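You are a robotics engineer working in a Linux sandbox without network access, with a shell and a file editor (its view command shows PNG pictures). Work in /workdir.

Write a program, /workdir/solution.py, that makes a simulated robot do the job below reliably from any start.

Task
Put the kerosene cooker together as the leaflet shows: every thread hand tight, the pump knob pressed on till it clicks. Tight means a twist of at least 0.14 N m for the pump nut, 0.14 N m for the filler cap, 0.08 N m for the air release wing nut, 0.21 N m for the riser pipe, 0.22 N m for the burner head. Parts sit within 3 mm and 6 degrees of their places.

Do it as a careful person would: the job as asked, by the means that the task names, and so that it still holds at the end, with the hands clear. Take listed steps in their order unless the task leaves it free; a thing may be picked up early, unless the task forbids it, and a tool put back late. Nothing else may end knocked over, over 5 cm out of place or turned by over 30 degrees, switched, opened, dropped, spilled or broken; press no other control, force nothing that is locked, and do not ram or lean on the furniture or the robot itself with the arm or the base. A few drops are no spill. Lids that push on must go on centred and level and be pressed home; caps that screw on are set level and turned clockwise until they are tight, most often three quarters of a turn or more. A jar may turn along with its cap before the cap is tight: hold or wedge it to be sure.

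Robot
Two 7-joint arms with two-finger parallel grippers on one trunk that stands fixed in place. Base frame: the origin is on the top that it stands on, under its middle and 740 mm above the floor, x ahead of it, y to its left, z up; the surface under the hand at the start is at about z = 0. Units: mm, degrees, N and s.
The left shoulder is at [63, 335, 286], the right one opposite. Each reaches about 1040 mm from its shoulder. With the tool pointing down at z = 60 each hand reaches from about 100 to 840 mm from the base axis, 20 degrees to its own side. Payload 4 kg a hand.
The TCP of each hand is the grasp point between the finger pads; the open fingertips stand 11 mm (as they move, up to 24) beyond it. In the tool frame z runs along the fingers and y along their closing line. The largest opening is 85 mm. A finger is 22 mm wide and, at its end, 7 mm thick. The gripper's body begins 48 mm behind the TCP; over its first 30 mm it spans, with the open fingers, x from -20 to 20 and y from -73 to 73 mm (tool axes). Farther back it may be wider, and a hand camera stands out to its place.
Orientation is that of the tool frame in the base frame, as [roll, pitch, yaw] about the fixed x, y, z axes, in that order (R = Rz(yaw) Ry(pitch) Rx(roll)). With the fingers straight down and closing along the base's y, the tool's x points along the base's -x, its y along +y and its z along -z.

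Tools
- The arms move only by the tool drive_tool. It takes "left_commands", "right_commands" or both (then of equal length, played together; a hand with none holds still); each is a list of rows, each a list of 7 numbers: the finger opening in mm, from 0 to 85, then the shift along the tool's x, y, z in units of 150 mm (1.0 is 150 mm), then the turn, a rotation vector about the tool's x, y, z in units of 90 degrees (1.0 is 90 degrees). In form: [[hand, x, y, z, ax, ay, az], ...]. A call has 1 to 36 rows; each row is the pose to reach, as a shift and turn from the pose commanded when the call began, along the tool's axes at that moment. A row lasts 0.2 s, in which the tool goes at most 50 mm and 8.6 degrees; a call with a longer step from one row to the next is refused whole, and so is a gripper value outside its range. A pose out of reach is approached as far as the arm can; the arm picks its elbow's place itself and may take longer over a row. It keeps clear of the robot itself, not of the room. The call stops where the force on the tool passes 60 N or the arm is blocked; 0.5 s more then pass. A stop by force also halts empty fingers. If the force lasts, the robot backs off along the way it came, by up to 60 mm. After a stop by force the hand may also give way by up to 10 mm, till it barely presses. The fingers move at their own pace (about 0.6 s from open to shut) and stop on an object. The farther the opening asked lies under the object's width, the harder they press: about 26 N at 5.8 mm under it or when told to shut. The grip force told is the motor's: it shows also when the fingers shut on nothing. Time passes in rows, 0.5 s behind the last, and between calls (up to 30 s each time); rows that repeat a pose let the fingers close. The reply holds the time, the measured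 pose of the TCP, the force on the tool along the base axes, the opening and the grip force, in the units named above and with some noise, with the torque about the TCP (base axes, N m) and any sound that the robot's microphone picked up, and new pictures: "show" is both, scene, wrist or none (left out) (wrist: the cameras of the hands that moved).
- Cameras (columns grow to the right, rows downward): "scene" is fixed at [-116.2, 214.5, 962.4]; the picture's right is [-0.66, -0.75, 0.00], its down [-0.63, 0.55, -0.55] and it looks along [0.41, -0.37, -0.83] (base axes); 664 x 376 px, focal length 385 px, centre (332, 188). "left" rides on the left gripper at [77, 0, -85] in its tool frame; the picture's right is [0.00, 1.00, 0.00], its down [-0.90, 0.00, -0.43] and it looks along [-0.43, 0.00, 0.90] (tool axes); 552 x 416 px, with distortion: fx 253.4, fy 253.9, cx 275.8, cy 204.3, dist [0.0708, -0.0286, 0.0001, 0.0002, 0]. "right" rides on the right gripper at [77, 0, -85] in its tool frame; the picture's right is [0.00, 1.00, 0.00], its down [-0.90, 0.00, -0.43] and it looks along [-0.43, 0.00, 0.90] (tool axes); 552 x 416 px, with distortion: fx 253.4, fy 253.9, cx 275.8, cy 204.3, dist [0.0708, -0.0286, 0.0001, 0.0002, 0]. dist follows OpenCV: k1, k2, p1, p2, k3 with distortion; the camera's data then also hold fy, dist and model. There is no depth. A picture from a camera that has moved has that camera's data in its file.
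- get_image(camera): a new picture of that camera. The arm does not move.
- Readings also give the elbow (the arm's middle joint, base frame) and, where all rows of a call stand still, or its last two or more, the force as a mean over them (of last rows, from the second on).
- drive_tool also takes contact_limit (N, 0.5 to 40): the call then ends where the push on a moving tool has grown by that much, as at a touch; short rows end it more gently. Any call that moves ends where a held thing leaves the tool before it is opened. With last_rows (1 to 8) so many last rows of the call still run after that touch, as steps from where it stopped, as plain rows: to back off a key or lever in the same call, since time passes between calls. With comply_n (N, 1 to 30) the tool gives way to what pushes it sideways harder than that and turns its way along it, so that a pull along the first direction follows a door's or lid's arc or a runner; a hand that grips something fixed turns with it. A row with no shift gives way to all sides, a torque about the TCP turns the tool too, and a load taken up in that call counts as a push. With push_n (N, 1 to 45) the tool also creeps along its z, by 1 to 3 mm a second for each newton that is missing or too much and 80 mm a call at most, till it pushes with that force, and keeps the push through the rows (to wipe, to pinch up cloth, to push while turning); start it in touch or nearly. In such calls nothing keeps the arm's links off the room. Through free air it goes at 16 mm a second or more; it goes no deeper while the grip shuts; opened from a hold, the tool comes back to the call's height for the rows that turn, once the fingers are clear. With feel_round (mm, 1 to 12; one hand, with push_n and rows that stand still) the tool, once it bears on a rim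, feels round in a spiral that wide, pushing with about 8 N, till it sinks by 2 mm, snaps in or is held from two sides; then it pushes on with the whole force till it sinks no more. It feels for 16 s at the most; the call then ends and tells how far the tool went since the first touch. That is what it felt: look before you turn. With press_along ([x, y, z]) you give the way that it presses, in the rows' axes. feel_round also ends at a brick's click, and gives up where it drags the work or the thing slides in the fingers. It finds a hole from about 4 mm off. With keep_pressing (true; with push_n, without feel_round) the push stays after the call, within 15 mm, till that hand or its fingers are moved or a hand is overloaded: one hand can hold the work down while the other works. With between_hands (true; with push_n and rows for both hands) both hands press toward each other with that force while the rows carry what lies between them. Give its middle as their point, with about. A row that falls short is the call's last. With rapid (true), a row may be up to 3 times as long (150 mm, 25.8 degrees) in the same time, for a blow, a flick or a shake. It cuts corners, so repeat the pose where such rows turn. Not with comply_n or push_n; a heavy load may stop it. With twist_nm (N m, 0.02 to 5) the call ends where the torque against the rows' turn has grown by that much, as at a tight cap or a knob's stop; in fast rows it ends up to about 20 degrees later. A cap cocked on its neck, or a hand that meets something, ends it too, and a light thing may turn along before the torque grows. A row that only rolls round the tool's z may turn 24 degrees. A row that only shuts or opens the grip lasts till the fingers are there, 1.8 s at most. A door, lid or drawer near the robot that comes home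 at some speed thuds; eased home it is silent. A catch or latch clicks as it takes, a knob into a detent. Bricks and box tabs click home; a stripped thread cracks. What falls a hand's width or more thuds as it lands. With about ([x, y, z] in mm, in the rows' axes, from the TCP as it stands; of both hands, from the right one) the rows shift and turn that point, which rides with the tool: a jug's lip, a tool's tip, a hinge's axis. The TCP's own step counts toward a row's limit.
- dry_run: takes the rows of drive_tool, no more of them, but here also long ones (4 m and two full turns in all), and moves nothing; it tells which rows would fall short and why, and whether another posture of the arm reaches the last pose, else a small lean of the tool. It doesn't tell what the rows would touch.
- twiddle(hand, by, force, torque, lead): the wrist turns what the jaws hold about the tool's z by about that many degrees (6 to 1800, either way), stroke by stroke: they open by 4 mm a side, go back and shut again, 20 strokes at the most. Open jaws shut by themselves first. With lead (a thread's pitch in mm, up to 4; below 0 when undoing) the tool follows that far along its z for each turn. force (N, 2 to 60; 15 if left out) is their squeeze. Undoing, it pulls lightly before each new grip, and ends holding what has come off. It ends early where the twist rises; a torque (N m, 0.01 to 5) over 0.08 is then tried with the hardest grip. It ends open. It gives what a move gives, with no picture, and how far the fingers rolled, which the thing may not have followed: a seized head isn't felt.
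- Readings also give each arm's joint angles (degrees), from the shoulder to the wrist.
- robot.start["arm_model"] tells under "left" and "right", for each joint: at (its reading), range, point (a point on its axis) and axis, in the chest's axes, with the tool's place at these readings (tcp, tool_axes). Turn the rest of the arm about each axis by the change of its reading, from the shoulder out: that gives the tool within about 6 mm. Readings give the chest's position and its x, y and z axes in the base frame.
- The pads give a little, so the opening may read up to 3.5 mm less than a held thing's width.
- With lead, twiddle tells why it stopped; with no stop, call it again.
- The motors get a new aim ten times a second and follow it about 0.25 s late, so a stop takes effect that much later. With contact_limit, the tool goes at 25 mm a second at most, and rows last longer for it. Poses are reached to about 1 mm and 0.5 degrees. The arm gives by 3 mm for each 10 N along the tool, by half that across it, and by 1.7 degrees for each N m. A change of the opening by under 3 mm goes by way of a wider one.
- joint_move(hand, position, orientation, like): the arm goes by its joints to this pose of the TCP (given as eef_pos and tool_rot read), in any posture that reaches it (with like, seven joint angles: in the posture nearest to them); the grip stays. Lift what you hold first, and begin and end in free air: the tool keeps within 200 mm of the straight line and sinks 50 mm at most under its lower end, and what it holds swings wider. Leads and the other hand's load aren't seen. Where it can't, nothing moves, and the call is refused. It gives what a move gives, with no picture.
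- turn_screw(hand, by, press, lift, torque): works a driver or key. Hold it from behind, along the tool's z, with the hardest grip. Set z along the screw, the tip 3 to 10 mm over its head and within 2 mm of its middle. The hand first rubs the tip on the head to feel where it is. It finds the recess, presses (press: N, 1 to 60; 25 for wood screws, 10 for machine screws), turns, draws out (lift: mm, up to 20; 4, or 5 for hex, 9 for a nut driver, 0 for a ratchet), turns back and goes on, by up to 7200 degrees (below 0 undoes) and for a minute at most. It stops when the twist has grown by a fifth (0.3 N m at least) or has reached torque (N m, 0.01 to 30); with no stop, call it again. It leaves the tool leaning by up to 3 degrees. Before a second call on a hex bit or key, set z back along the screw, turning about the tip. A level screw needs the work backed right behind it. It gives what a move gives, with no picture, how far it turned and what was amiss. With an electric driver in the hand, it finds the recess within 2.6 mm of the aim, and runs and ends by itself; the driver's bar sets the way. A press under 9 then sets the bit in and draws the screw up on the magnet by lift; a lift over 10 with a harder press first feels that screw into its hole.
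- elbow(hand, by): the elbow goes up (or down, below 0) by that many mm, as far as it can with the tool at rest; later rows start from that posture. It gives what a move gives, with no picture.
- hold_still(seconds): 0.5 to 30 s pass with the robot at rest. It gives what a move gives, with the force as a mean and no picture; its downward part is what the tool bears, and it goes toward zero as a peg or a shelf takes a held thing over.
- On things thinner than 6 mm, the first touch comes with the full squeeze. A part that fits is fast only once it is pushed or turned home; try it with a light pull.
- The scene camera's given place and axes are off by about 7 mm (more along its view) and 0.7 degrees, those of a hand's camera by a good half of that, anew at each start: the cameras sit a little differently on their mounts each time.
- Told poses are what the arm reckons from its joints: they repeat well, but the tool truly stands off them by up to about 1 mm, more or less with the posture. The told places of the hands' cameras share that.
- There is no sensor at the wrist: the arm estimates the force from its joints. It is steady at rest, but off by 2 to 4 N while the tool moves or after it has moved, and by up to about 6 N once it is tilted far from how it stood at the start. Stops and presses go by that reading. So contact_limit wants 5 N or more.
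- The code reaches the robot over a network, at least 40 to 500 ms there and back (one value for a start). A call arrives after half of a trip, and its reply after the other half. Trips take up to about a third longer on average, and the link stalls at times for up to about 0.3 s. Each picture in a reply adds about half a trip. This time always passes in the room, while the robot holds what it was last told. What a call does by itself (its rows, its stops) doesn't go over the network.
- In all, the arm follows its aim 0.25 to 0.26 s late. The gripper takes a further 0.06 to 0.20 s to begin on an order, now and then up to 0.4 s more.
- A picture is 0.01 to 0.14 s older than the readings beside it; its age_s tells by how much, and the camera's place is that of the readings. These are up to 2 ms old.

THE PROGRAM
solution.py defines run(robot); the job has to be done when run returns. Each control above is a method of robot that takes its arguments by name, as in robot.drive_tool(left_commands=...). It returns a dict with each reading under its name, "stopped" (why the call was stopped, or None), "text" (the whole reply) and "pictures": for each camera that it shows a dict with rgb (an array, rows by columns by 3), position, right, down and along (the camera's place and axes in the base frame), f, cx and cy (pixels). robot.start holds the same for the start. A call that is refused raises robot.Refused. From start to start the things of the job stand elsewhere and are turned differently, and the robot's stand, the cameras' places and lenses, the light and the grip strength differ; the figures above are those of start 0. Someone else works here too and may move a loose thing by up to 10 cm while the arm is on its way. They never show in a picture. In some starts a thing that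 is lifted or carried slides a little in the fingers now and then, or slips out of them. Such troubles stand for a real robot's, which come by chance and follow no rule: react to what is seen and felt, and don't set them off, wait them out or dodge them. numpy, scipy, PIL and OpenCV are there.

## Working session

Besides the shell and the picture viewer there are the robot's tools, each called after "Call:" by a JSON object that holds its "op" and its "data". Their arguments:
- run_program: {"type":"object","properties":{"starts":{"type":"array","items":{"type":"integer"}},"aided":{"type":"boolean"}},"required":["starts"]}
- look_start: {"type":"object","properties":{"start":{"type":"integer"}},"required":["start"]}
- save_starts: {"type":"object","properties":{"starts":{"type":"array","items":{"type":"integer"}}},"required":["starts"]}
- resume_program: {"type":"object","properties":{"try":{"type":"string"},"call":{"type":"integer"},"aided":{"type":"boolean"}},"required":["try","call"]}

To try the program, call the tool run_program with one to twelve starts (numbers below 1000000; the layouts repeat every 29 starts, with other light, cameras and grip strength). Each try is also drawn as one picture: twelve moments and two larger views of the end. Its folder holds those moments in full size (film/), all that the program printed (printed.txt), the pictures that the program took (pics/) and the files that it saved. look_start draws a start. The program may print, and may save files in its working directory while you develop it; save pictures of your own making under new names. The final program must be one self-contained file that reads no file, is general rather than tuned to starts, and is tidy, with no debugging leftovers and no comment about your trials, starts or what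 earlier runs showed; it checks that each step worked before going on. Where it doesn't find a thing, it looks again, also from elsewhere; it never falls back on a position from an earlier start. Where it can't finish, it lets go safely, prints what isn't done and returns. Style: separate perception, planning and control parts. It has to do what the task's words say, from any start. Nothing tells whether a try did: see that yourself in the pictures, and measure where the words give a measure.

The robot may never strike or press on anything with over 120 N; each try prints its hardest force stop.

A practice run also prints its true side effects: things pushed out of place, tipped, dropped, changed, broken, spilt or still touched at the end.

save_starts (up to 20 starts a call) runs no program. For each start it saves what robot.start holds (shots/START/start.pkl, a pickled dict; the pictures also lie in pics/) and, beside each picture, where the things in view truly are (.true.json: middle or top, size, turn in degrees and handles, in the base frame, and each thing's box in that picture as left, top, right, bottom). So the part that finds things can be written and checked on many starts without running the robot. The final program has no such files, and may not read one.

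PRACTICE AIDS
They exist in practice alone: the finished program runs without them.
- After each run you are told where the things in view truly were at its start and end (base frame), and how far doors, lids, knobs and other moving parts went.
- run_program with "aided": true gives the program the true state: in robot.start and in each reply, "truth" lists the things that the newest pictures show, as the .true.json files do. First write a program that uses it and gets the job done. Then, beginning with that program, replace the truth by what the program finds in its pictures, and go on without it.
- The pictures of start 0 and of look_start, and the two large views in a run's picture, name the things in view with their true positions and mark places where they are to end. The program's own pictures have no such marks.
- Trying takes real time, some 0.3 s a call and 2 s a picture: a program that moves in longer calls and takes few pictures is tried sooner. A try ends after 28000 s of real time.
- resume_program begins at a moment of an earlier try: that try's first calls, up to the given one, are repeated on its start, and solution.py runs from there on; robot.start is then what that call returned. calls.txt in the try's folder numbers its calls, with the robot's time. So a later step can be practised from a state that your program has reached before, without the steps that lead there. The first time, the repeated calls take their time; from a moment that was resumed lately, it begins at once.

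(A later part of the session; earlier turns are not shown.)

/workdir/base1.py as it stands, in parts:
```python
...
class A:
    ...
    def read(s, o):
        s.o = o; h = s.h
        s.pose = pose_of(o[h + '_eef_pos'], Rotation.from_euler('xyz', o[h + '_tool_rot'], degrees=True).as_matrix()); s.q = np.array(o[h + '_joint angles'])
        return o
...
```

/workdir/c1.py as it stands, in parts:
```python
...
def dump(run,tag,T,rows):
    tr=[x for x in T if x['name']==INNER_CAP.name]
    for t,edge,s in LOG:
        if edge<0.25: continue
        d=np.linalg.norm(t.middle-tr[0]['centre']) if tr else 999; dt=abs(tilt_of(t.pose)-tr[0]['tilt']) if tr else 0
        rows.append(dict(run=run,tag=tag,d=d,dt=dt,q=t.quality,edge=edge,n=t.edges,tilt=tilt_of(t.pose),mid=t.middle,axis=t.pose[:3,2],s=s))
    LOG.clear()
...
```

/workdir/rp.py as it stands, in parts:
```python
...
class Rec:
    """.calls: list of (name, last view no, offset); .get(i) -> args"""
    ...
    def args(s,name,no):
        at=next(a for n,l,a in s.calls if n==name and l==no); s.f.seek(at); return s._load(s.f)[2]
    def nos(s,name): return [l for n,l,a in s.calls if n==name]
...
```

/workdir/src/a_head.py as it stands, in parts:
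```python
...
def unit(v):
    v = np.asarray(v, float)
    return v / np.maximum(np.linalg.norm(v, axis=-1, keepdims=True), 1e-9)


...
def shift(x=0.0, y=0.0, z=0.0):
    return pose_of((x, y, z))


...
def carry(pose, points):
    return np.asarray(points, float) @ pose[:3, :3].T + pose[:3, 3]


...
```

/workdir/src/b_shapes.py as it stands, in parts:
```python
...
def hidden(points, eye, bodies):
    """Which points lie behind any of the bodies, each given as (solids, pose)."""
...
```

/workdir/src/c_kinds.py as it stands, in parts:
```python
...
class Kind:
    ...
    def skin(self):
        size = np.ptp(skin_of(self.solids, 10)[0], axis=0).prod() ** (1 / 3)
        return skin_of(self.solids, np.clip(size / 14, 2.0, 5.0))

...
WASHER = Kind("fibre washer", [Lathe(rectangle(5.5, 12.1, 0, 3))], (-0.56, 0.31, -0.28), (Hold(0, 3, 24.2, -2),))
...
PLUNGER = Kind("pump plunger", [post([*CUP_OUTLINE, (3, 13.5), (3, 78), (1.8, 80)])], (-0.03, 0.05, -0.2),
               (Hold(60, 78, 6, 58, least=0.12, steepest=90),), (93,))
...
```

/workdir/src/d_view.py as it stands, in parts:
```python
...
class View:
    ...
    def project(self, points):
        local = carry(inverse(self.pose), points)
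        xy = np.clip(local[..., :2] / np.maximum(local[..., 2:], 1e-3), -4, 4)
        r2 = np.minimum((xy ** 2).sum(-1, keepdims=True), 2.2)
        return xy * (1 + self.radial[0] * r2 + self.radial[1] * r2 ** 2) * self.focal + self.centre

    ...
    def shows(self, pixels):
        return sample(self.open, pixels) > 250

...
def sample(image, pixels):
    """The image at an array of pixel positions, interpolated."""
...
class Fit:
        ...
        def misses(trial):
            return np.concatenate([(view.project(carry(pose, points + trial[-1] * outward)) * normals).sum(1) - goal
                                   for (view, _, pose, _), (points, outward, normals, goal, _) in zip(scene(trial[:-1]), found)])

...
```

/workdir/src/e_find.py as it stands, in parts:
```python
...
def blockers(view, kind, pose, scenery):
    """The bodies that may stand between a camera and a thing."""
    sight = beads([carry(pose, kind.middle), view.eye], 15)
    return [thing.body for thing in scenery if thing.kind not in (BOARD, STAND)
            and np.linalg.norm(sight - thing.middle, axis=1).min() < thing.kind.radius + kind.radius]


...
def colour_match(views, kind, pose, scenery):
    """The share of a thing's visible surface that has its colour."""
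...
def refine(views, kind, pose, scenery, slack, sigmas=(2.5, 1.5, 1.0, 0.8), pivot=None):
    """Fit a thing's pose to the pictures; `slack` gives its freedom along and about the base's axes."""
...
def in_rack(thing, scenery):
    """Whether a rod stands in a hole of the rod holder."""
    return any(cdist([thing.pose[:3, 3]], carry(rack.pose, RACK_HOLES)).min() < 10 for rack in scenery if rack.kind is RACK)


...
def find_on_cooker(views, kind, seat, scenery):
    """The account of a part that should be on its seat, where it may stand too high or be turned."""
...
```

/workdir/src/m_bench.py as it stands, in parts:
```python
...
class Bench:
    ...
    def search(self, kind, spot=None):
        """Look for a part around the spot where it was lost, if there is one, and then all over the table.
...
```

View /tmp/v.png

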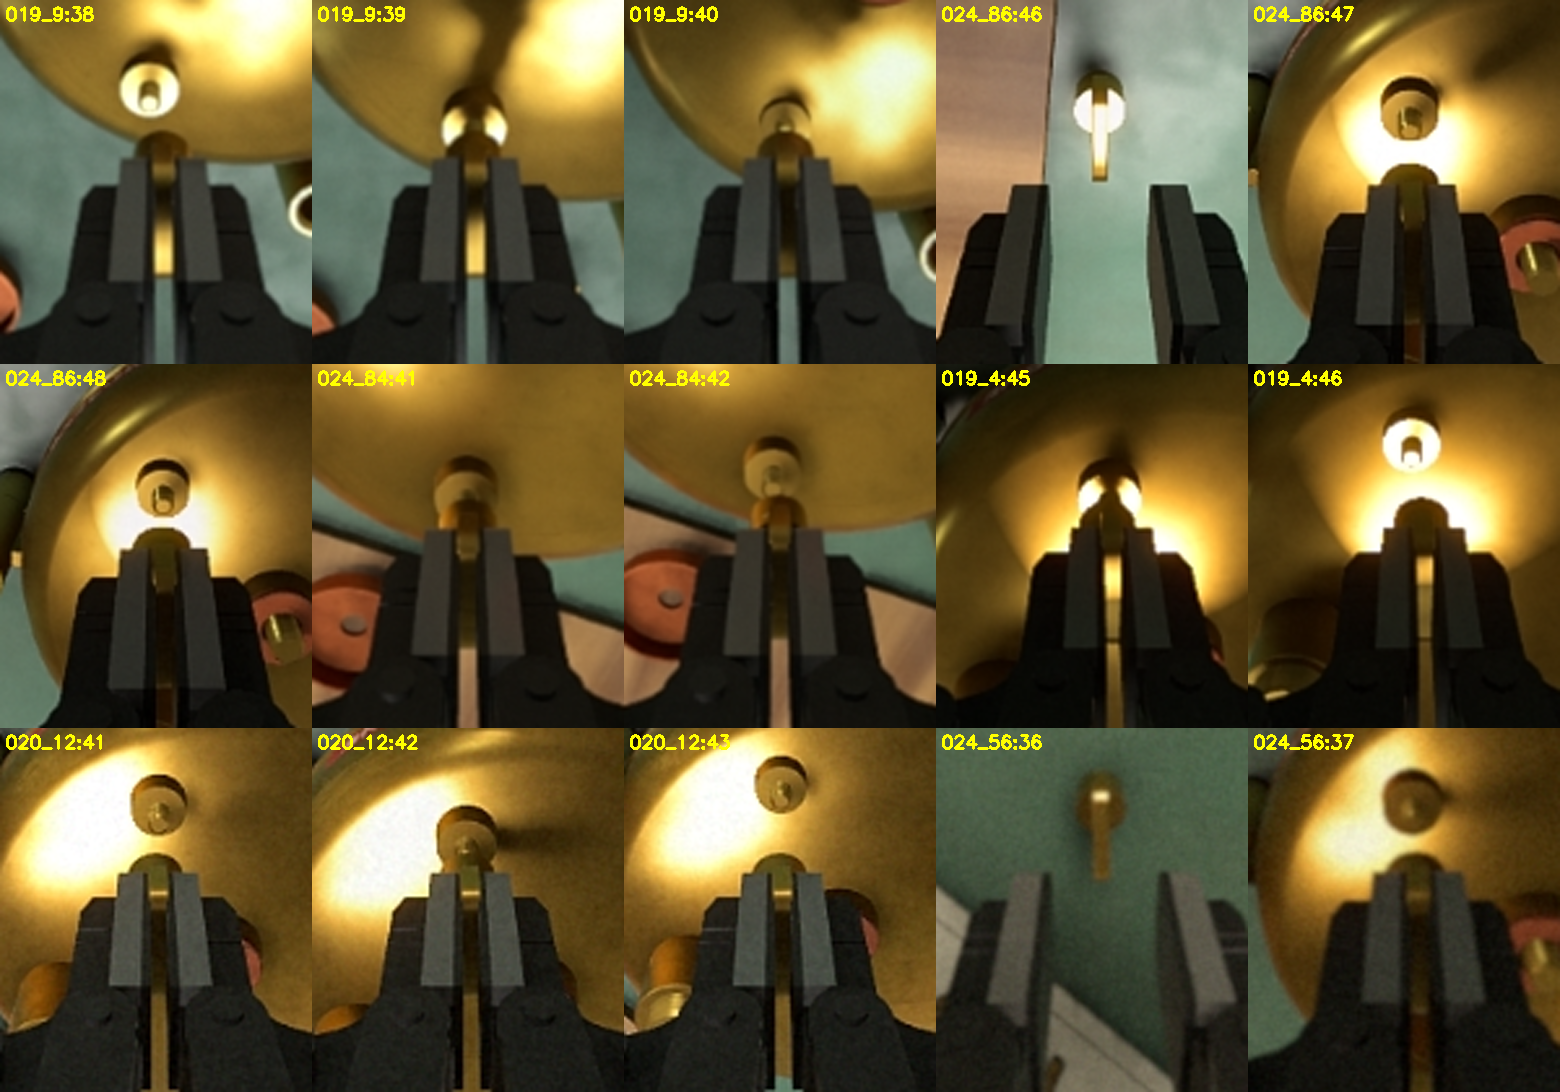

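```bash
cd /workdir && cat > st3.py <<'E'
import glob,re,collections,numpy as np
rows=collections.defaultdict(list); q=collections.defaultdict(list); misses=collections.Counter()
for f in sorted(glob.glob('runs/02[0-9]_*/log.txt')):
    kind=None; last=None; lastq=None; nv=0
    for l in open(f):
        m=re.search(r'== (.*) cpu',l) 
        if m or 'END' in l:
            if last is not None: rows[kind].append(last)
            if lastq is not None: q[kind].append((lastq,nv,f.split('/')[1][:3]+f.split('start')[1][:-8]))
            kind=m and m.group(1); last=lastq=None; nv=0
        m=re.search(r'probe 6 (\w+) left [\d.]+ part \[(.*?)\]',l)
        if m:
            z=float(m.group(2).split()[2])
            if z>20:
                if m.group(1)=='True': last=z
                else: misses[kind]+=1
        m=re.search(r'find_on_cooker v\d+ .* q([\d.]+) n',l)
        if m: lastq=float(m.group(1)); nv+=1
for k,v in rows.items(): print(k,len(v),np.sort(v).round(1)[[0,1,2,len(v)//2,-3,-2,-1]],'no touch',misses[k])
for k,v in q.items(): print(k,len(v),sorted(v)[:6],np.median([x[0] for x in v]))
E
python st3.py; cat src/l_arm.py
```

```text
fibre washer 30 [83.7 86.5 86.9 88.  88.8 88.8 88.9] no touch 0
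pump plunger 29 [75.2 77.5 77.6 78.  78.3 78.4 81.1] no touch 3
air release wing nut 28 [84.4 91.4 91.8 92.1 93.8 93.8 93.9] no touch 14
riser pipe 23 [92.7 92.8 92.9 93.5 93.9 94.7 95.3] no touch 0
priming dish 23 [138.5 138.5 138.5 138.8 139.  139.1 139.4] no touch 0
burner head 23 [145.8 145.8 146.1 146.4 146.8 147.  147.1] no touch 0
outer burner cap 22 [181.3 181.7 181.7 182.1 182.7 182.9 183.2] no touch 0
pump nut 24 [105.4 107.7 108.  108.4 108.6 109.  109.2] no touch 0
cooker leg 96 [27.7 28.5 28.6 29.9 31.1 31.6 45.3] no touch 0
filler cap 25 [88.9 89.3 90.  90.5 90.7 90.7 90.9] no touch 0
pump knob 23 [148.7 148.7 148.8 149.  149.4 149.4 150.5] no touch 98
inner burner cap 21 [181.6 181.7 181.8 181.9 182.1 182.3 183.1] no touch 0
pan support 16 [216.  216.1 216.2 216.7 217.1 217.1 217.4] no touch 0
fibre washer 30 [(0.47, 1, '0208'), (0.49, 1, '02469'), (0.49, 1, '02486'), (0.5, 3, '02476'), (0.51, 1, '02481'), (0.53, 1, '02463')] 0.56
pump plunger 30 [(0.09, 4, '0206'), (0.23, 4, '02476'), (0.34, 4, '0208'), (0.36, 4, '0201'), (0.38, 4, '02464'), (0.4, 2, '02469')] 0.455
air release wing nut 28 [(0.04, 2, '02232'), (0.25, 12, '02469'), (0.41, 1, '02248'), (0.41, 1, '02256'), (0.42, 1, '02464'), (0.43, 1, '02486')] 0.505
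riser pipe 23 [(0.42, 1, '02256'), (0.43, 1, '0202'), (0.43, 1, '02456'), (0.45, 1, '02025'), (0.45, 1, '02484'), (0.46, 1, '02481')] 0.49
priming dish 23 [(0.45, 1, '02486'), (0.46, 1, '02016'), (0.47, 1, '02244'), (0.47, 2, '02456'), (0.48, 1, '02017'), (0.48, 1, '0202')] 0.54
burner head 23 [(0.51, 1, '02016'), (0.54, 1, '02249'), (0.55, 1, '02481'), (0.57, 1, '02256'), (0.57, 1, '02456'), (0.57, 1, '02484')] 0.65
outer burner cap 22 [(0.5, 1, '02468'), (0.52, 1, '02025'), (0.57, 1, '02016'), (0.57, 1, '02248'), (0.57, 1, '02464'), (0.58, 1, '02236')] 0.605
pump nut 24 [(0.43, 1, '02012'), (0.43, 1, '02236'), (0.48, 1, '02256'), (0.49, 1, '02251'), (0.49, 1, '02472'), (0.52, 1, '02244')] 0.545
cooker leg 96 [(0.4, 4, '0202'), (0.41, 1, '0208'), (0.42, 1, '0208'), (0.42, 1, '0208'), (0.42, 2, '02468'), (0.43, 1, '02025')] 0.595
filler cap 25 [(0.44, 1, '0208'), (0.51, 1, '02017'), (0.51, 1, '0207'), (0.51, 1, '02253'), (0.51, 1, '02464'), (0.52, 1, '02456')] 0.57
pump knob 23 [(0.41, 1, '02016'), (0.42, 1, '02481'), (0.43, 1, '02472'), (0.45, 1, '02463'), (0.46, 1, '02236'), (0.47, 1, '02484')] 0.55
inner burner cap 21 [(0.44, 1, '02468'), (0.47, 1, '02472'), (0.49, 1, '02481'), (0.5, 1, '02484'), (0.55, 1, '02249'), (0.62, 1, '02248')] 0.7
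pan support 16 [(0.51, 1, '02456'), (0.57, 1, '02248'), (0.58, 1, '02244'), (0.58, 1, '02481'), (0.59, 1, '02468'), (0.59, 1, '02484')] 0.61


# =============================================================================
# Control: the arms
# =============================================================================

class Setback(Exception):
    """Something didn't work out as planned; `spot` tells where a part was lost, if one was."""

    def __init__(self, message, spot=None):
        super().__init__(message)
        self.spot = spot


class Impasse(Exception):
    """The job can't be finished."""


@dataclass
class Load:
    """A part in a hand."""
    kind: Kind
    grip: Grip          # as it was planned
    held: np.ndarray    # its pose in the tool's frame, as it was last seen
    origin: np.ndarray  # where it was taken from


class Arm:
    """One arm with its hand and camera; `aim` is the pose that the tool was last told to take."""

    def __init__(self, robot, side):
        self.robot, self.side, self.load, self.sounds = robot, side, None, []
        self.linkage = Linkage(robot.start["arm_model"][side], np.array(robot.start["chest position"]))
        self.note(robot.start)
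        self.aim, self.opening = self.pose, min(85.0, self.width)
        self.told_mount = inverse(self.pose) @ camera_pose(robot.start["pictures"][side])
        self.lens = Lens(self.told_mount)

    def note(self, reply):
        read = {key[len(self.side) + 1:]: value for key, value in reply.items() if key.startswith(self.side)}
        self.pose = pose_of(read["eef_pos"], Rotation.from_euler("xyz", read["tool_rot"], degrees=True).as_matrix())
        self.joints, self.width, self.squeeze = np.array(read["joint angles"]), read["width"], read["gripper_force"]
        self.twist = read["wrist_torque"][2]
        self.fell_short = any("out of reach" in key for key in read)
        self.sounds.append(str(reply.get("heard", "")))

    def call(self, control, **arguments):
        try:
            reply = getattr(self.robot, control)(**arguments)
        except self.robot.Refused as refusal:
            raise Setback(f"the {self.side} arm refused a move ({refusal})") from None
        before = self.pose[:3, 3]
        self.note(reply)
        if self.load and not self.holds(self.load.grip.hold):
            self.aim, way, hold, self.load = self.pose, self.pose[:3, 3] - before, self.load.grip.hold, None
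            self.grip(hold.width + SEAT_GAP)
            raise Setback("it slipped out of the fingers", self.pose[:3, 3] - min(200, np.linalg.norm(way)) * unit(way))
        return reply

    def holds(self, hold):
        return self.width > hold.width - min(4.5, 0.45 * hold.width)

    @property
    def posture(self):
        return Posture(self.joints, self.aim)

    @property
    def outline(self):
        return skeleton(self.linkage, self.joints)[0]

    @property
    def cargo(self):
        """Points of the part in the hand, in the tool's frame."""
        if not self.load:
            return np.zeros((0, 3))
        return carry(self.load.held, self.load.kind.points[::1 + len(self.load.kind.points) // 200])

    def drive(self, poses, opening=None, **options):
        """Lead the tool through the poses, a row each, and then set the fingers; tell whether it was stopped."""
        rows = [(self.opening, pose) for pose in poses]
        if opening is not None:
            rows.append((float(np.clip(opening, 0, 85)), poses[-1] if poses else self.aim))
        for first in range(0, len(rows), 36):
            openings, goals = zip(*rows[first:first + 36])
            steps = [inverse(self.aim) @ goal for goal in goals]
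            commands = np.c_[openings, [step[:3, 3] / 150 for step in steps], unwrapped(map(rotation_vector, steps)) / 90]
            self.reply = self.call("drive_tool", **{self.side + "_commands": commands.round(6).tolist()}, **options)
            stopped = self.reply["stopped"]
            if stopped or "push_n" in options:
                self.aim = nearest_on_way([self.aim, *goals], self.pose) if "row's line" in str(stopped) else self.pose
                return True
            self.aim, self.opening = goals[-1], openings[-1]
            if self.fell_short and np.linalg.norm((self.pose - self.aim)[:3, 3]) > 3:
                self.aim = self.pose
                raise Setback(f"the {self.side} arm fell short of its aim")
        return False

    def glide(self, pose, pace=35):
        """Go to a pose along a straight line, at most `pace` millimetres a row."""
        if self.drive(straight_line(self.aim, pose, pace)):
            raise Setback(f"the {self.side} hand met something")

    def probe(self, pose, force, pace=2):
        """Go slowly toward a pose until the hand meets a force; tell whether it did."""
        return self.drive(straight_line(self.aim, pose, pace), contact_limit=force)

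    def feel_round(self):
        """Rub a held part in a spiral on what it bears on, until it sinks in."""
        self.drive([self.aim] * 2, push_n=8, feel_round=4, press_along=(-self.aim[2, :3]).tolist())

    def swing(self, goal):
        """Go to a posture by the joints."""
        angles = Rotation.from_matrix(goal.pose[:3, :3]).as_euler("xyz", degrees=True)
        stopped = self.call("joint_move", hand=self.side, position=goal.pose[:3, 3].tolist(),
                            orientation=angles.tolist(), like=goal.joints.tolist())["stopped"]
        self.aim = self.pose if stopped else goal.pose
        if stopped:
            raise Setback(f"the {self.side} arm was stopped on its way")

    def follow(self, route):
        for goal in route.postures:
            if goes_straight(self.posture, goal):
                self.glide(goal.pose)
            else:
                self.swing(goal)

    def grip(self, opening):
        self.drive([], opening)

    def lift_elbow(self):
        """Rolling the hand to and fro lets the elbow sag sideways; bring it back on top, clear of the work."""
        if abs(self.joints[2]) > 30:
            self.glide((raised(self.linkage, self.aim, CRUISE - self.aim[2, 3]) or self.posture).pose)
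            self.call("elbow", hand=self.side, by=300)

    def look(self):
        """Take a picture, in free air."""
        self.drive([self.aim], show="wrist")
        picture = self.reply["pictures"][self.side]
        self.aim = pose_of(self.pose[:3, 3], camera_pose(picture)[:3, :3] @ self.told_mount[:3, :3].T)
        return View(picture, self.lens, self.aim, self.width)
```

```bash
cd /workdir && for r in 024_start72 024_start63; do cut -c1-170 runs/$r/log.txt | sed -n '/== pump knob/,/== riser/p' | grep -v went; done; for f in runs/02[24]*/log.txt; do echo -n "$(sed -n '/== pump knob/,/== riser/p' $f | grep -c 'probe 6 False') "; done
```

```text
 663.6 #228 == pump knob cpu 70 mem 316 01:29:05
 663.6 #228   plan ('R', np.float64(0.5), 'lean 0', None) 0.5s
 677.8 #233   find_again v50 pump knob q0.65 n74 [ 413.1 -581.3   12.5] t0.0 moved [-1.2  0.2 -0. ]  0.1s
 677.8 #233   followed pump knob q0.71 n74 [ 413.1 -581.3   12.5] t0.0 1
 680.0 #235   find_again v51 pump knob q0.71 n178 [ 412.7 -581.2   12.5] t0.0 moved [-0.4  0.1  0. ]  0.2s
 680.0 #235   followed pump knob q0.71 n178 [ 412.7 -581.2   12.5] t0.0 2
 682.8 #236   probe 10 False left 0.2 part  [0.4, 0.7, -0.3]
 685.4 #238   lifted 25.6 17.6 [-0.  -0.  32.7]
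 693.3 #241   find_in_hand v52 q0.62 n104 d[-0.  -0.2 -0. ] r[ 0. -0.  0.] at [411.2 -10.9 195.6]  0.2s
 693.3 #241   find_cooker v52 q0.64 n531 d[ 0.3 -1.1 -0. ] at [390.2 -61.7  -0. ] 66.6  0.2s
 695.9 #243   find_in_hand v53 q0.68 n101 d[ 0.   0.1 -0.4] r[-0. -0.  0.] at [412.1 -12.  177.8]  0.3s
 695.9 #243   find_cooker v53 q0.62 n512 d[ 0.   0.3 -0. ] at [390.2 -61.4  -0. ] 66.5  0.2s
 699.7 #245 HEARD snap
 699.7 #245   probe 6 True left 5.6 part [411.9 -11.5 149.2] [1.0, 1.1, 0.5]
 701.7 #246   probe 18 True left 15.6 part [412.7 -11.1 148.8] [1.3, 1.6, 1.7]
 704.8 #249   find_cooker v54 q0.59 n501 d[ 0.2 -0.2  0. ] at [390.4 -61.6   0. ] 66.6  0.2s
 704.8 #249   find_on_cooker v54 pump knob q0.43 n105 [411.9 -12.3 161.6] t0.2 d[ 0.  -0.4  0.1]  0.1s
 704.8 #249 == riser pipe cpu 74 mem 316 01:29:48
 768.9 #278 == pump knob cpu 84 mem 298 01:30:45
 768.9 #278   plan ('R', np.float64(0.6), 'lean 0', None) 0.5s
 783.0 #283   find_again v60 pump knob q0.64 n77 [ 443.4 -444.9   20.7] t0.0 moved [-0.2  0.3 -0. ]  0.1s
 783.0 #283   followed pump knob q0.64 n77 [ 443.4 -444.9   20.7] t0.0 1
 785.3 #285   find_again v61 pump knob q0.70 n190 [ 443.5 -444.9   20.5] t0.0 moved [ 0.1  0.  -0.1]  0.1s
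 785.3 #285   followed pump knob q0.70 n190 [ 443.5 -444.9   20.5] t0.0 2
 788.1 #286   probe 10 False left 0.3 part  [-0.3, 0.9, -0.1]
 791.0 #288   lifted 25.6 22.0 [ 0.2 -0.  33. ]
 796.2 #291   find_in_hand v62 q0.70 n109 d[-0.1 -0.1 -0.1] r[ 0. -0. -0.] at [ 415.4 -261.   195.8]  0.2s
 796.2 #291   find_cooker v62 q0.64 n464 d[-0.5  0.6  0.1] at [ 361.  -261.7   -0. ] 1.1  0.2s
 798.8 #293   find_in_hand v63 q0.69 n109 d[ 0.  -0.1  0. ] r[ 0. -0.  0.] at [ 415.3 -261.1  177.3]  0.2s
 798.8 #293   find_cooker v63 q0.65 n435 d[-0.  -0.2 -0. ] at [ 361.  -261.9   -0. ] 1.1  0.2s
 802.5 #295 HEARD snap
 802.5 #295   probe 6 True left 6.5 part [ 415.1 -260.6  149.3] [0.4, -1.2, -0.1]
 804.5 #296   probe 18 True left 14.5 part [ 416.1 -260.   147.7] [0.8, -0.1, -0.9]
 808.1 #299   find_cooker v64 q0.63 n457 d[-0.1 -0.2  0. ] at [ 361.  -262.1    0. ] 1.1  0.1s
 808.1 #299   find_on_cooker v64 pump knob q0.45 n114 [ 414.7 -260.8  161.5] t0.2 d[-0.3  0.3 -0. ]  0.1s
 808.1 #299 == riser pipe cpu 87 mem 298 01:31:29
0 0 0 0 1 0 0 0 0 0 0 0 0 0 0 0 0 0 0 0 0 0 0 0 
```

```bash
cd /workdir && cat pre.py && cat > t16.py <<'E'
exec(open('rp.py').read())
import glob,sys
def parts(views,kind,pose,scenery):
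    p,fit=refine(views,kind,pose,scenery,[0.7,0.7,1,1,1,4],pivot=(0,0,0))
    return round(fit.support,2),fit.count,round(float(colour_match(views,kind,p,scenery)),2)
for run in sorted(glob.glob('runs/02[024]_*/rec.pkl')):
    run=run.split('/')[1]; R=Rec(run); pos=neg=None
    for no in R.nos('find_on_cooker'):
        a=R.args('find_on_cooker',no)
        if a[1] is PLUNGER: pos=a
        if a[1] is WASHER: neg=a
        if a[1] not in (WASHER,PLUNGER): break
    if pos and neg:
        seat=neg[2]@shift(54,0,78-86)
        print(run,len(pos[0]),parts(pos[0],PLUNGER,pos[2],pos[3]),round(find_on_cooker(*pos).quality,2),'| empty',len(neg[0]),parts(neg[0],PLUNGER,seat,neg[3]),round(find_on_cooker(neg[0],PLUNGER,seat,neg[3]).quality,2),flush=True)
E
python t16.py
```

```text
for _f in ['a_head','b_shapes','c_hand','c_kinds','d_view','e_calib','e_find','f_kin','g_room','i_route','j_survey','k_grasp','l_arm','m_bench','n_job']: exec(open(f'src/{_f}.py').read())
exec(open('dev.py').read())
np.set_printoptions(precision=2,suppress=True,linewidth=170)
def load(run):
    S=pickle.load(open(f'runs/{run}/shots.pkl','rb')); lenses={}; out=[]
    for s in S:
        p=dict(s['picture'])
        if p['rgb'].ndim<3: p['rgb']=cv2.imdecode(p['rgb'],1)
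        lens=lenses.setdefault(s['side'],Lens(s['mount']))
        v=View(p,lens,s['tool'],s['width']).mask_fingers(); v.tag=s['tag']; v.side=s['side']; v.truth=s['truth']; out.append(v)
    for h,l in lenses.items(): l.learn_table([v for v in out if v.side==h and v.tag=='first'] or [v for v in out if v.side==h])
    return out
def show_map(a,shape=Room.SHAPE,top=320):
    im=cv2.applyColorMap(np.clip(a.reshape(shape)/top*255,0,255).astype(np.uint8),cv2.COLORMAP_TURBO)
    return cv2.resize(im[::-1,::-1],None,fx=2,fy=2,interpolation=cv2.INTER_NEAREST)

KINDS={k.name:k for k in globals().copy().values() if isinstance(k,Kind)}; KINDS['cooker tank']=TANK
def truths(vs):
    T={}
    for v in vs:
        for t in v.truth or []:
            if t['name'] in KINDS: T[(t['name'],tuple(t['centre']))]=t
    return list(T.values())
def verdict(th,T):
    if th is None: return 'NONE'
    c=[t for t in T if KINDS[t['name']] is th.kind]
    if not c: return f'{th.kind.name[:9]} q{th.quality:.2f} ?'
    t=min(c,key=lambda t:flat_distance(t['centre'],th.middle)); d=np.linalg.norm(th.middle-t['centre']); dt=tilt_of(th.pose)-t['tilt']
    dy=wrapped(heading(th.pose[:3,0])-t['yaw']+(90 if th.kind is BOARD else 0),th.kind.period) if th.kind.period else 0
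    return f"{th.kind.name[-9:]} q{th.quality:.2f} d{d:.0f}"+(f' TILT{tilt_of(th.pose):.0f}/{t["tilt"]}' if t['tilt'] or abs(dt)>3 else '')+(f' yaw{dy:.0f}' if abs(dy)>1.5 else '')
def load_cal(r):
    al=load(r); sc,m=pickle.load(open(f'runs/{r}/large.pkl','rb'))
    for v in al: v.lens.mount=m[v.side]
    return al,[Thing(KINDS[n],p) for n,p in sc]
020_start1 4 (0.55, 296, 0.25) 0.36 | empty 1 (0.17, 87, 0.05) 0.06
020_start12 2 (0.69, 143, 0.24) 0.41 | empty 1 (0.34, 85, 0.05) 0.12
020_start16 1 (0.74, 76, 0.35) 0.5 | empty 1 (0.33, 90, 0.05) 0.12
020_start17 1 (0.75, 67, 0.33) 0.48 | empty 1 (0.23, 92, 0.09) 0.09
020_start2 4 (0.65, 312, 0.24) 0.41 | empty 1 (0.27, 16, 0.1) 0.07
020_start25 1 (0.5, 61, 0.67) 0.4 | empty 1 (0.17, 46, 0.06) 0.05
020_start7 1 (0.65, 74, 0.31) 0.41 | empty 1 (0.11, 79, 0.07) 0.04
020_start8 4 (0.52, 294, 0.25) 0.33 | empty 1 (0.14, 65, 0.05) 0.05
022_start32 1 (0.76, 70, 0.49) 0.61 | empty 1 (0.19, 79, 0.05) 0.07
022_start35 1 (0.76, 67, 0.64) 0.62 | empty 1 (0.0, 0, 0.25) 0.0
022_start36 1 (0.7, 74, 0.37) 0.48 | empty 1 (0.17, 76, 0.08) 0.06
022_start42 1 (0.72, 72, 0.33) 0.47 | empty 1 (0.0, 0, 0.25) 0.0
022_start44 1 (0.67, 69, 0.45) 0.51 | empty 1 (0.17, 78, 0.06) 0.06
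022_start48 1 (0.65, 78, 0.4) 0.47 | empty 1 (0.38, 81, 0.07) 0.14
022_start49 1 (0.71, 68, 0.49) 0.57 | empty 1 (0.29, 87, 0.05) 0.1
022_start51 3 (0.57, 221, 0.36) 0.44 | empty 1 (0.17, 59, 0.1) 0.07
022_start53 1 (0.7, 70, 0.31) 0.43 | empty 1 (0.0, 0, 0.25) 0.0
022_start56 1 (0.69, 75, 0.37) 0.48 | empty 1 (0.23, 97, 0.07) 0.09
024_start56 1 (0.66, 75, 0.38) 0.47 | empty 1 (0.24, 98, 0.06) 0.09
024_start63 1 (0.64, 69, 0.38) 0.44 | empty 1 (0.2, 74, 0.04) 0.07
024_start64 4 (0.54, 289, 0.29) 0.38 | empty 1 (0.0, 0, 0.25) 0.0
024_start68 1 (0.64, 65, 0.78) 0.52 | empty 1 (0.11, 64, 0.06) 0.04
024_start69 2 (0.56, 146, 0.34) 0.4 | empty 1 (0.2, 72, 0.16) 0.09
024_start72 1 (0.66, 74, 0.38) 0.46 | empty 1 (0.12, 1, 0.25) 0.01
024_start76 4 (0.47, 306, 0.11) 0.23 | empty 3 (0.12, 324, 0.04) 0.05
024_start81 1 (0.62, 77, 0.38) 0.44 | empty 1 (0.29, 130, 0.06) 0.11
024_start84 1 (0.72, 78, 0.36) 0.5 | empty 1 (0.25, 79, 0.04) 0.09
024_start86 1 (0.73, 65, 0.36) 0.49 | empty 1 (0.2, 61, 0.04) 0.06
```

```bash
cd /workdir && cat > t17.py <<'E'
exec(open('rp.py').read())
import glob,sys
def cols(views,kind,pose,scenery):
    pose,fit=refine(views,kind,pose,scenery,[0.7,0.7,1,1,1,4],pivot=(0,0,0))
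    points, normals = carry(pose, kind.skin[0]), kind.skin[1] @ pose[:3, :3].T; out=[]
    for view in views:
        facing, pixels = (unit(view.eye - points) * normals).sum(1), view.project(points)
        seen = (facing > 0.3) & view.shows(pixels)
        seen[seen] = ~hidden((points + 0.3 * normals)[seen], view.eye, [(kind.solids, pose), *blockers(view, kind, pose, scenery)])
        out.append(sample(view.colour,pixels[seen]))
    return np.concatenate(out)
A=[];B=[];N=[]
for run in sorted(glob.glob('runs/02[24]_*/rec.pkl')):
    run=run.split('/')[1]; R=Rec(run); pos=neg=rk=None
    for no in R.nos('find_on_cooker'):
        a=R.args('find_on_cooker',no)
        if a[1] is PLUNGER: pos=a
        if a[1] is WASHER: neg=a
        if a[1] not in (WASHER,PLUNGER): break
    for no in R.nos('find_again'):
        a=R.args('find_again',no)
        if a[1].kind is PLUNGER and in_rack(a[1],a[2]): rk=a; break
    if pos and rk:
        c=cols(*pos); d=cols(rk[0],PLUNGER,rk[1].pose,rk[2]); A.append(c);B.append(d); N.append(cols(neg[0],PLUNGER,pos[2],neg[3]))
        print(run,np.percentile(c,[20,50,80],axis=0).T.round(2).tolist(),'|',np.percentile(d,[20,50,80],axis=0).T.round(2).tolist(),flush=True)
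pickle.dump((A,B,N),open('/tmp/cols.pkl','wb'))
E
python t17.py | sed 's/0000000[0-9]*//g; s/999999[0-9]*/9/g' | cut -c1-260
```

```text
022_start32 [[-0.11, -0.07, -0.02], [0.06, 0.13, 0.16], [-0.71, 0.06, 0.22]] | [[-0.22, -0.16, -0.03], [0.13, 0.2, 0.26], [-0.23, -0.17, -0.07]]
022_start35 [[0.01, 0.03, 0.04], [-0.0, 0.01, 0.03], [-0.22, -0.06, 0.35]] | [[-0.2, -0.1, -0.02], [0.09, 0.13, 0.2], [-0.34, -0.27, -0.16]]
022_start36 [[-0.18, -0.11, -0.01], [0.04, 0.14, 0.22], [-0.38, -0.07, 0.11]] | [[-0.15, -0.06, 0.01], [0.09, 0.13, 0.19], [-0.42, -0.37, -0.21]]Traceback (most recent call last):
  File "/workdir/t17.py", line 24, in <module>
    c=cols(*pos); d=cols(rk[0],PLUNGER,rk[1].pose,rk[2]); A.append(c);B.append(d); N.append(cols(neg[0],PLUNGER,pos[2],neg[3]))
                                                                                                 ~~~^^^
TypeError: 'NoneType' object is not subscriptable
```

```bash
cd /workdir && sed -n 1,40p runs/024_start76/calls.txt | cut -c1-200; cat src/i_route.py src/j_survey.py
```

```text
1 0.8 s drive_tool
2 1.6 s drive_tool
3 4.0 s drive_tool
4 4.8 s drive_tool
5 7.8 s drive_tool
6 8.7 s drive_tool
7 10.4 s drive_tool
8 11.2 s drive_tool
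9 13.9 s drive_tool
10 14.7 s drive_tool
11 17.3 s drive_tool
12 18.1 s drive_tool
13 20.6 s drive_tool
14 22.1 s elbow
15 22.9 s drive_tool
16 24.7 s elbow
17 29.4 s joint_move
18 34.0 s joint_move
19 35.5 s drive_tool
20 36.3 s drive_tool
21 37.3 s drive_tool
22 38.2 s elbow
23 39.7 s drive_tool
24 40.6 s elbow
25 41.6 s drive_tool
26 42.6 s elbow
27 43.6 s drive_tool
28 44.6 s elbow
29 45.8 s drive_tool
30 46.7 s elbow
31 47.7 s drive_tool
32 48.7 s elbow
33 49.7 s drive_tool
34 50.6 s elbow
35 51.8 s drive_tool
36 52.7 s elbow
37 57.6 s joint_move
38 58.5 s drive_tool
39 59.4 s drive_tool
40 60.4 s elbow
CRUISE = 335.0                  # height of the tool's centre on its way from place to place
ROW_TURN, ROW_ROLL = 8.0, 23.0  # how far the tool may turn in a row, and how far if it only rolls
MAST = np.concatenate([beads([(0, 0, 0), (0, 0, 110)]) + 30 * bearing(60 * k) for k in range(6)] + [beads([(0, 0, 110), (-190, 0, 900)])])


def skeleton(linkage, joints):
    """Points along the middle of an arm, from its foot to its palm, and the pose of its tool."""
    bones, tool = linkage.bones(joints)
    return beads([linkage.foot, *bones, carry(tool, (0, 0, -60))]), tool


def robot_gap(linkage, joints, width, others):
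    """How much room an arm has to spare toward its own foot, the camera mast and the other arm's points."""
    line, tool = skeleton(linkage, joints)
    hand = carry(tool, hand_points(width))
    return min(cdist(hand, line[:22]).min() - 58, cdist(hand, MAST).min() - 45, cdist(line[12:], MAST).min() - 90,
               cdist(hand, others).min() - 62, cdist(line, others).min() - 132)


@dataclass(eq=False)
class Posture:
    joints: np.ndarray
    pose: np.ndarray


def posture(linkage, pose):
    joints = linkage.solve(pose)
    return None if joints is None else Posture(joints, pose)


def raised(linkage, pose, most):
    """The posture straight above a pose, as high as the arm gets up to `most`; None if that is no height at all."""
    return next(filter(None, (posture(linkage, shift(z=rise) @ pose) for rise in np.arange(most, 15, -15))), None)


def column(linkage):
    """Points of the part of an arm that can't make way."""
    return beads([linkage.foot, linkage.foot + 600 * Z])


def is_free(room, linkage, goal, other):
    """Whether a posture is known to be clear of everything, once the other arm has made way."""
    return (room.trespass(carry(goal.pose, hand_points(85.0)) - 10 * Z) == 0 and room.clearance(goal.pose, 85.0) > 15
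            and robot_gap(linkage, goal.joints, 85.0, column(other)) > 10)


def parkings(room, linkage, other):
    """The postures in which an arm can wait, those turned farthest from the other arm first."""
    sides = np.sign(linkage.foot[1]) * np.arange(105, -46, -15)
    goals = (posture(linkage, hand_down(linkage.foot + out * bearing(side) + CRUISE * Z, side)) for side in sides for out in (420, 300))
    return [goal for goal in goals if goal and is_free(room, linkage, goal, other)]


def waypoints(linkage, end, cruise):
    """Sets of postures that lead from one end of a route up or back, and on to a comfortable place at cruising height."""
    above = raised(linkage, end.pose, cruise - end.pose[2, 3])
    behind = posture(linkage, end.pose @ shift(z=-100)) if end.pose[2, 2] > -0.94 else None
    out = (end.pose[:3, 3] - linkage.foot) * [1, 1, 0]
    easy = linkage.solve(hand_down(linkage.foot + unit(out) * np.clip(np.linalg.norm(out), 300, 480) + cruise * Z, heading(out)))
    if easy is not None:
        easy[6] = end.joints[6]
        easy = Posture(easy, linkage.bones(easy)[1])
    return [via for via in ([], [above], [behind], [easy], [above, easy], [behind, easy]) if all(via)]


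def goes_straight(a, b):
    """Whether the tool is led along a line between two postures, rather than swung by the joints."""
    way, change = (b.pose - a.pose)[:3, 3], np.abs(b.joints - a.joints)
    parallel = np.abs(b.pose - a.pose)[:3, :3].max() < 0.1 and change.max() < 90
    return parallel and (math.hypot(*way[:2]) < 10 or np.linalg.norm(way) < 110) or change[:6].max() < 15 and change[6] < 40


def passage(linkage, a, b):
    """The postures at short intervals between two others."""
    change, way = np.abs(b.joints - a.joints), inverse(a.pose) @ b.pose
    for share in np.linspace(0, 1, 4 + int(change[:6].max() / 2.5 + change[6] / 12))[1:-1]:
        joints = a.joints + share * (b.joints - a.joints)
        yield Posture(joints, a.pose @ nudge(share * np.r_[way[:3, 3], rotation_vector(way)]) if goes_straight(a, b) else linkage.bones(joints)[1])


@dataclass
class Route:
    postures: list
    blocked: bool       # by something known or by the robot itself
    trespass: float     # how much farther than its start it leads into space that isn't known to be free


def plan_route(room, linkage, start, goal, width, load, others):
    """The best way between two postures; `load` holds the points of what the hand carries, in the tool's frame."""
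    moving = np.concatenate([hand_points(width), load])
    cruise = CRUISE + max(0.0, moving[:, 2].max() - 60)

    @lru_cache(maxsize=None)
    def margins(here):
        """The gaps to things and to the robot, and what they and any trespass cost."""
        points = np.concatenate([carry(here.pose, moving), skeleton(linkage, here.joints)[0][30:-12] - 50 * Z])
        gaps, spare, trespass = room.gaps(points, 30), robot_gap(linkage, here.joints, width, others), room.trespass(points)
        return np.array([gaps.min(), spare, trespass, ((1 - gaps / 30) ** 2).sum() + max(0.0, 1 - spare / 20) + 0.3 * trespass])

    @lru_cache(maxsize=None)
    def troubles(a, b):
        """How often a leg is blocked, how far it trespasses, and its cost; near an end it may be as tight as that is."""
        gaps, spares, trespasses, costs = np.array([margins(here) for here in passage(linkage, a, b)]).T
        gap = min((margins(end)[0] for end in (a, b) if end in (start, goal)), default=30) - 3
        blocked = (gaps < np.clip(gap, 0 if goes_straight(a, b) else 6, 12)) | (spares < min(margins(start)[1] - 3, -15))
        return np.array([blocked.sum(), np.maximum(0, trespasses - margins(start)[2]).sum(), costs.sum() + 1000 * blocked.sum() + 0.3])

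    best, least = None, math.inf
    for out, back in itertools.product(waypoints(linkage, start, cruise), waypoints(linkage, goal, cruise)):
        legs, total = list(itertools.pairwise([start, *out, *back[::-1], goal])), np.zeros(3)
        for leg in legs:
            total += troubles(*leg) if total[2] + 0.3 < least else math.inf
        if total[2] < least:
            best, least = Route([step for leg in legs for step in gentle_steps(linkage, *leg)], total[0] > 0, total[1]), total[2]
    return best


def gentle_steps(linkage, a, b):
    """Split a move of the joints until the tool stays near the straight line in each piece."""
    path = np.array([linkage.bones(joints)[1][:3, 3] for joints in np.linspace(a.joints, b.joints, 9)])
    strays = np.linalg.norm(path - np.linspace(path[0], path[-1], 9), axis=1).max() > 140
    if not goes_straight(a, b) and (strays or path[:, 2].min() < path[[0, -1], 2].min() - 30):
        middle = Posture((a.joints + b.joints) / 2, linkage.bones((a.joints + b.joints) / 2)[1])
        return gentle_steps(linkage, a, middle) + gentle_steps(linkage, middle, b)
    return [b]


def straight_line(start, end, pace):
    """Poses of the tool a row apart, from just after one pose to another."""
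    change = inverse(start) @ end
    way, twist = change[:3, 3], rotation_vector(change)
    rolls_only = np.abs([*way, *twist[:2]]).max() < 1e-6
    count = max(1, math.ceil(np.linalg.norm(way) / pace), math.ceil(np.linalg.norm(twist) / (ROW_ROLL if rolls_only else ROW_TURN)))
    return [start @ shift(*way * k / count) @ turn(twist, k / count) for k in range(1, count + 1)]


def arc(frame, grip, start, end, gently=False):
    """Poses of the tool a row apart, as a part in its grip turns about the z of a frame between two angles."""
    rolls_only = np.abs(grip[:2, 2:]).max() < 1e-6 and not gently
    count = math.ceil(abs(end - start) / (ROW_ROLL if rolls_only else ROW_TURN))
    return [frame @ turn(Z, angle) @ grip for angle in np.linspace(start, end, count + 1)]


def nearest_on_way(poses, pose):
    """The pose on the straight way through some poses that is nearest to another."""
    way = [poses[0], *(step for a, b in itertools.pairwise(poses) for step in straight_line(a, b, 0.1))]
    return min(way, key=lambda step: np.linalg.norm((step - pose)[:3, 3]))
class Coverage:
    """Chooses where to take the next picture of the table from."""

    def __init__(self, room, cameras, views):
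        """`cameras` pairs the linkage of each arm with any view that it took with open fingers."""
        self.room, self.picked = room, np.flatnonzero((np.indices(room.SHAPE) % 3 == 0).all(0))
        self.points = np.c_[room.cells[self.picked], np.zeros(len(self.picked))]
        self.counts = sum((self.covered(view) for view in views), np.zeros(len(self.picked)))
        self.stands, self.last_used = [], None
        for linkage, view in cameras:
            trial = copy.copy(view)
            for out, side, roll in itertools.product((290, 380, 470, 560), span(110, 14), (0, -80, 80, -150, 150)):
                trial.tool = hand_down(linkage.foot + out * bearing(side) + (CRUISE - 20) * Z, side + roll)
                if linkage.solve(trial.tool) is not None:
                    self.stands.append((linkage, trial.tool, self.covered(trial)))

    def covered(self, view):
        steep = np.linalg.norm(self.points[:, :2] - view.eye[:2], axis=1) < 0.95 * view.eye[2]
        return steep & view.shows(view.project(self.points))

    def add(self, view, linkage):
        self.counts, self.last_used = self.counts + self.covered(view), linkage
        self.stands = [stand for stand in self.stands if np.abs(stand[1] - view.tool).max() > 1.5 or
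                       angle_between(stand[1][:3, 0], view.tool[:3, 0]) > 5]

    def ranked(self, middle, radius, thorough):
        """The stands that add enough to what is known around a point, the best first, each as (linkage, pose).

        Bare table needs to be seen only once, unless the search is thorough."""
        near = np.linalg.norm(self.points[:, :2] - middle[:2], axis=1) < radius
        inland = self.room.inland[self.picked]
        cluttered = thorough | (ndimage.maximum_filter(self.room.ceiling.reshape(self.room.SHAPE), 3).ravel()[self.picked] > 0)
        worth = near * np.where(self.counts == 0, inland > -120, cluttered * (inland > 0) * (self.counts < 4) * 2 / (1 + self.counts))
        gains = [worth @ covered * (1.5 if linkage is self.last_used else 1) for linkage, _, covered in self.stands]
        return [self.stands[k][:2] for k in np.argsort(gains)[::-1] if gains[k] > 20]
```

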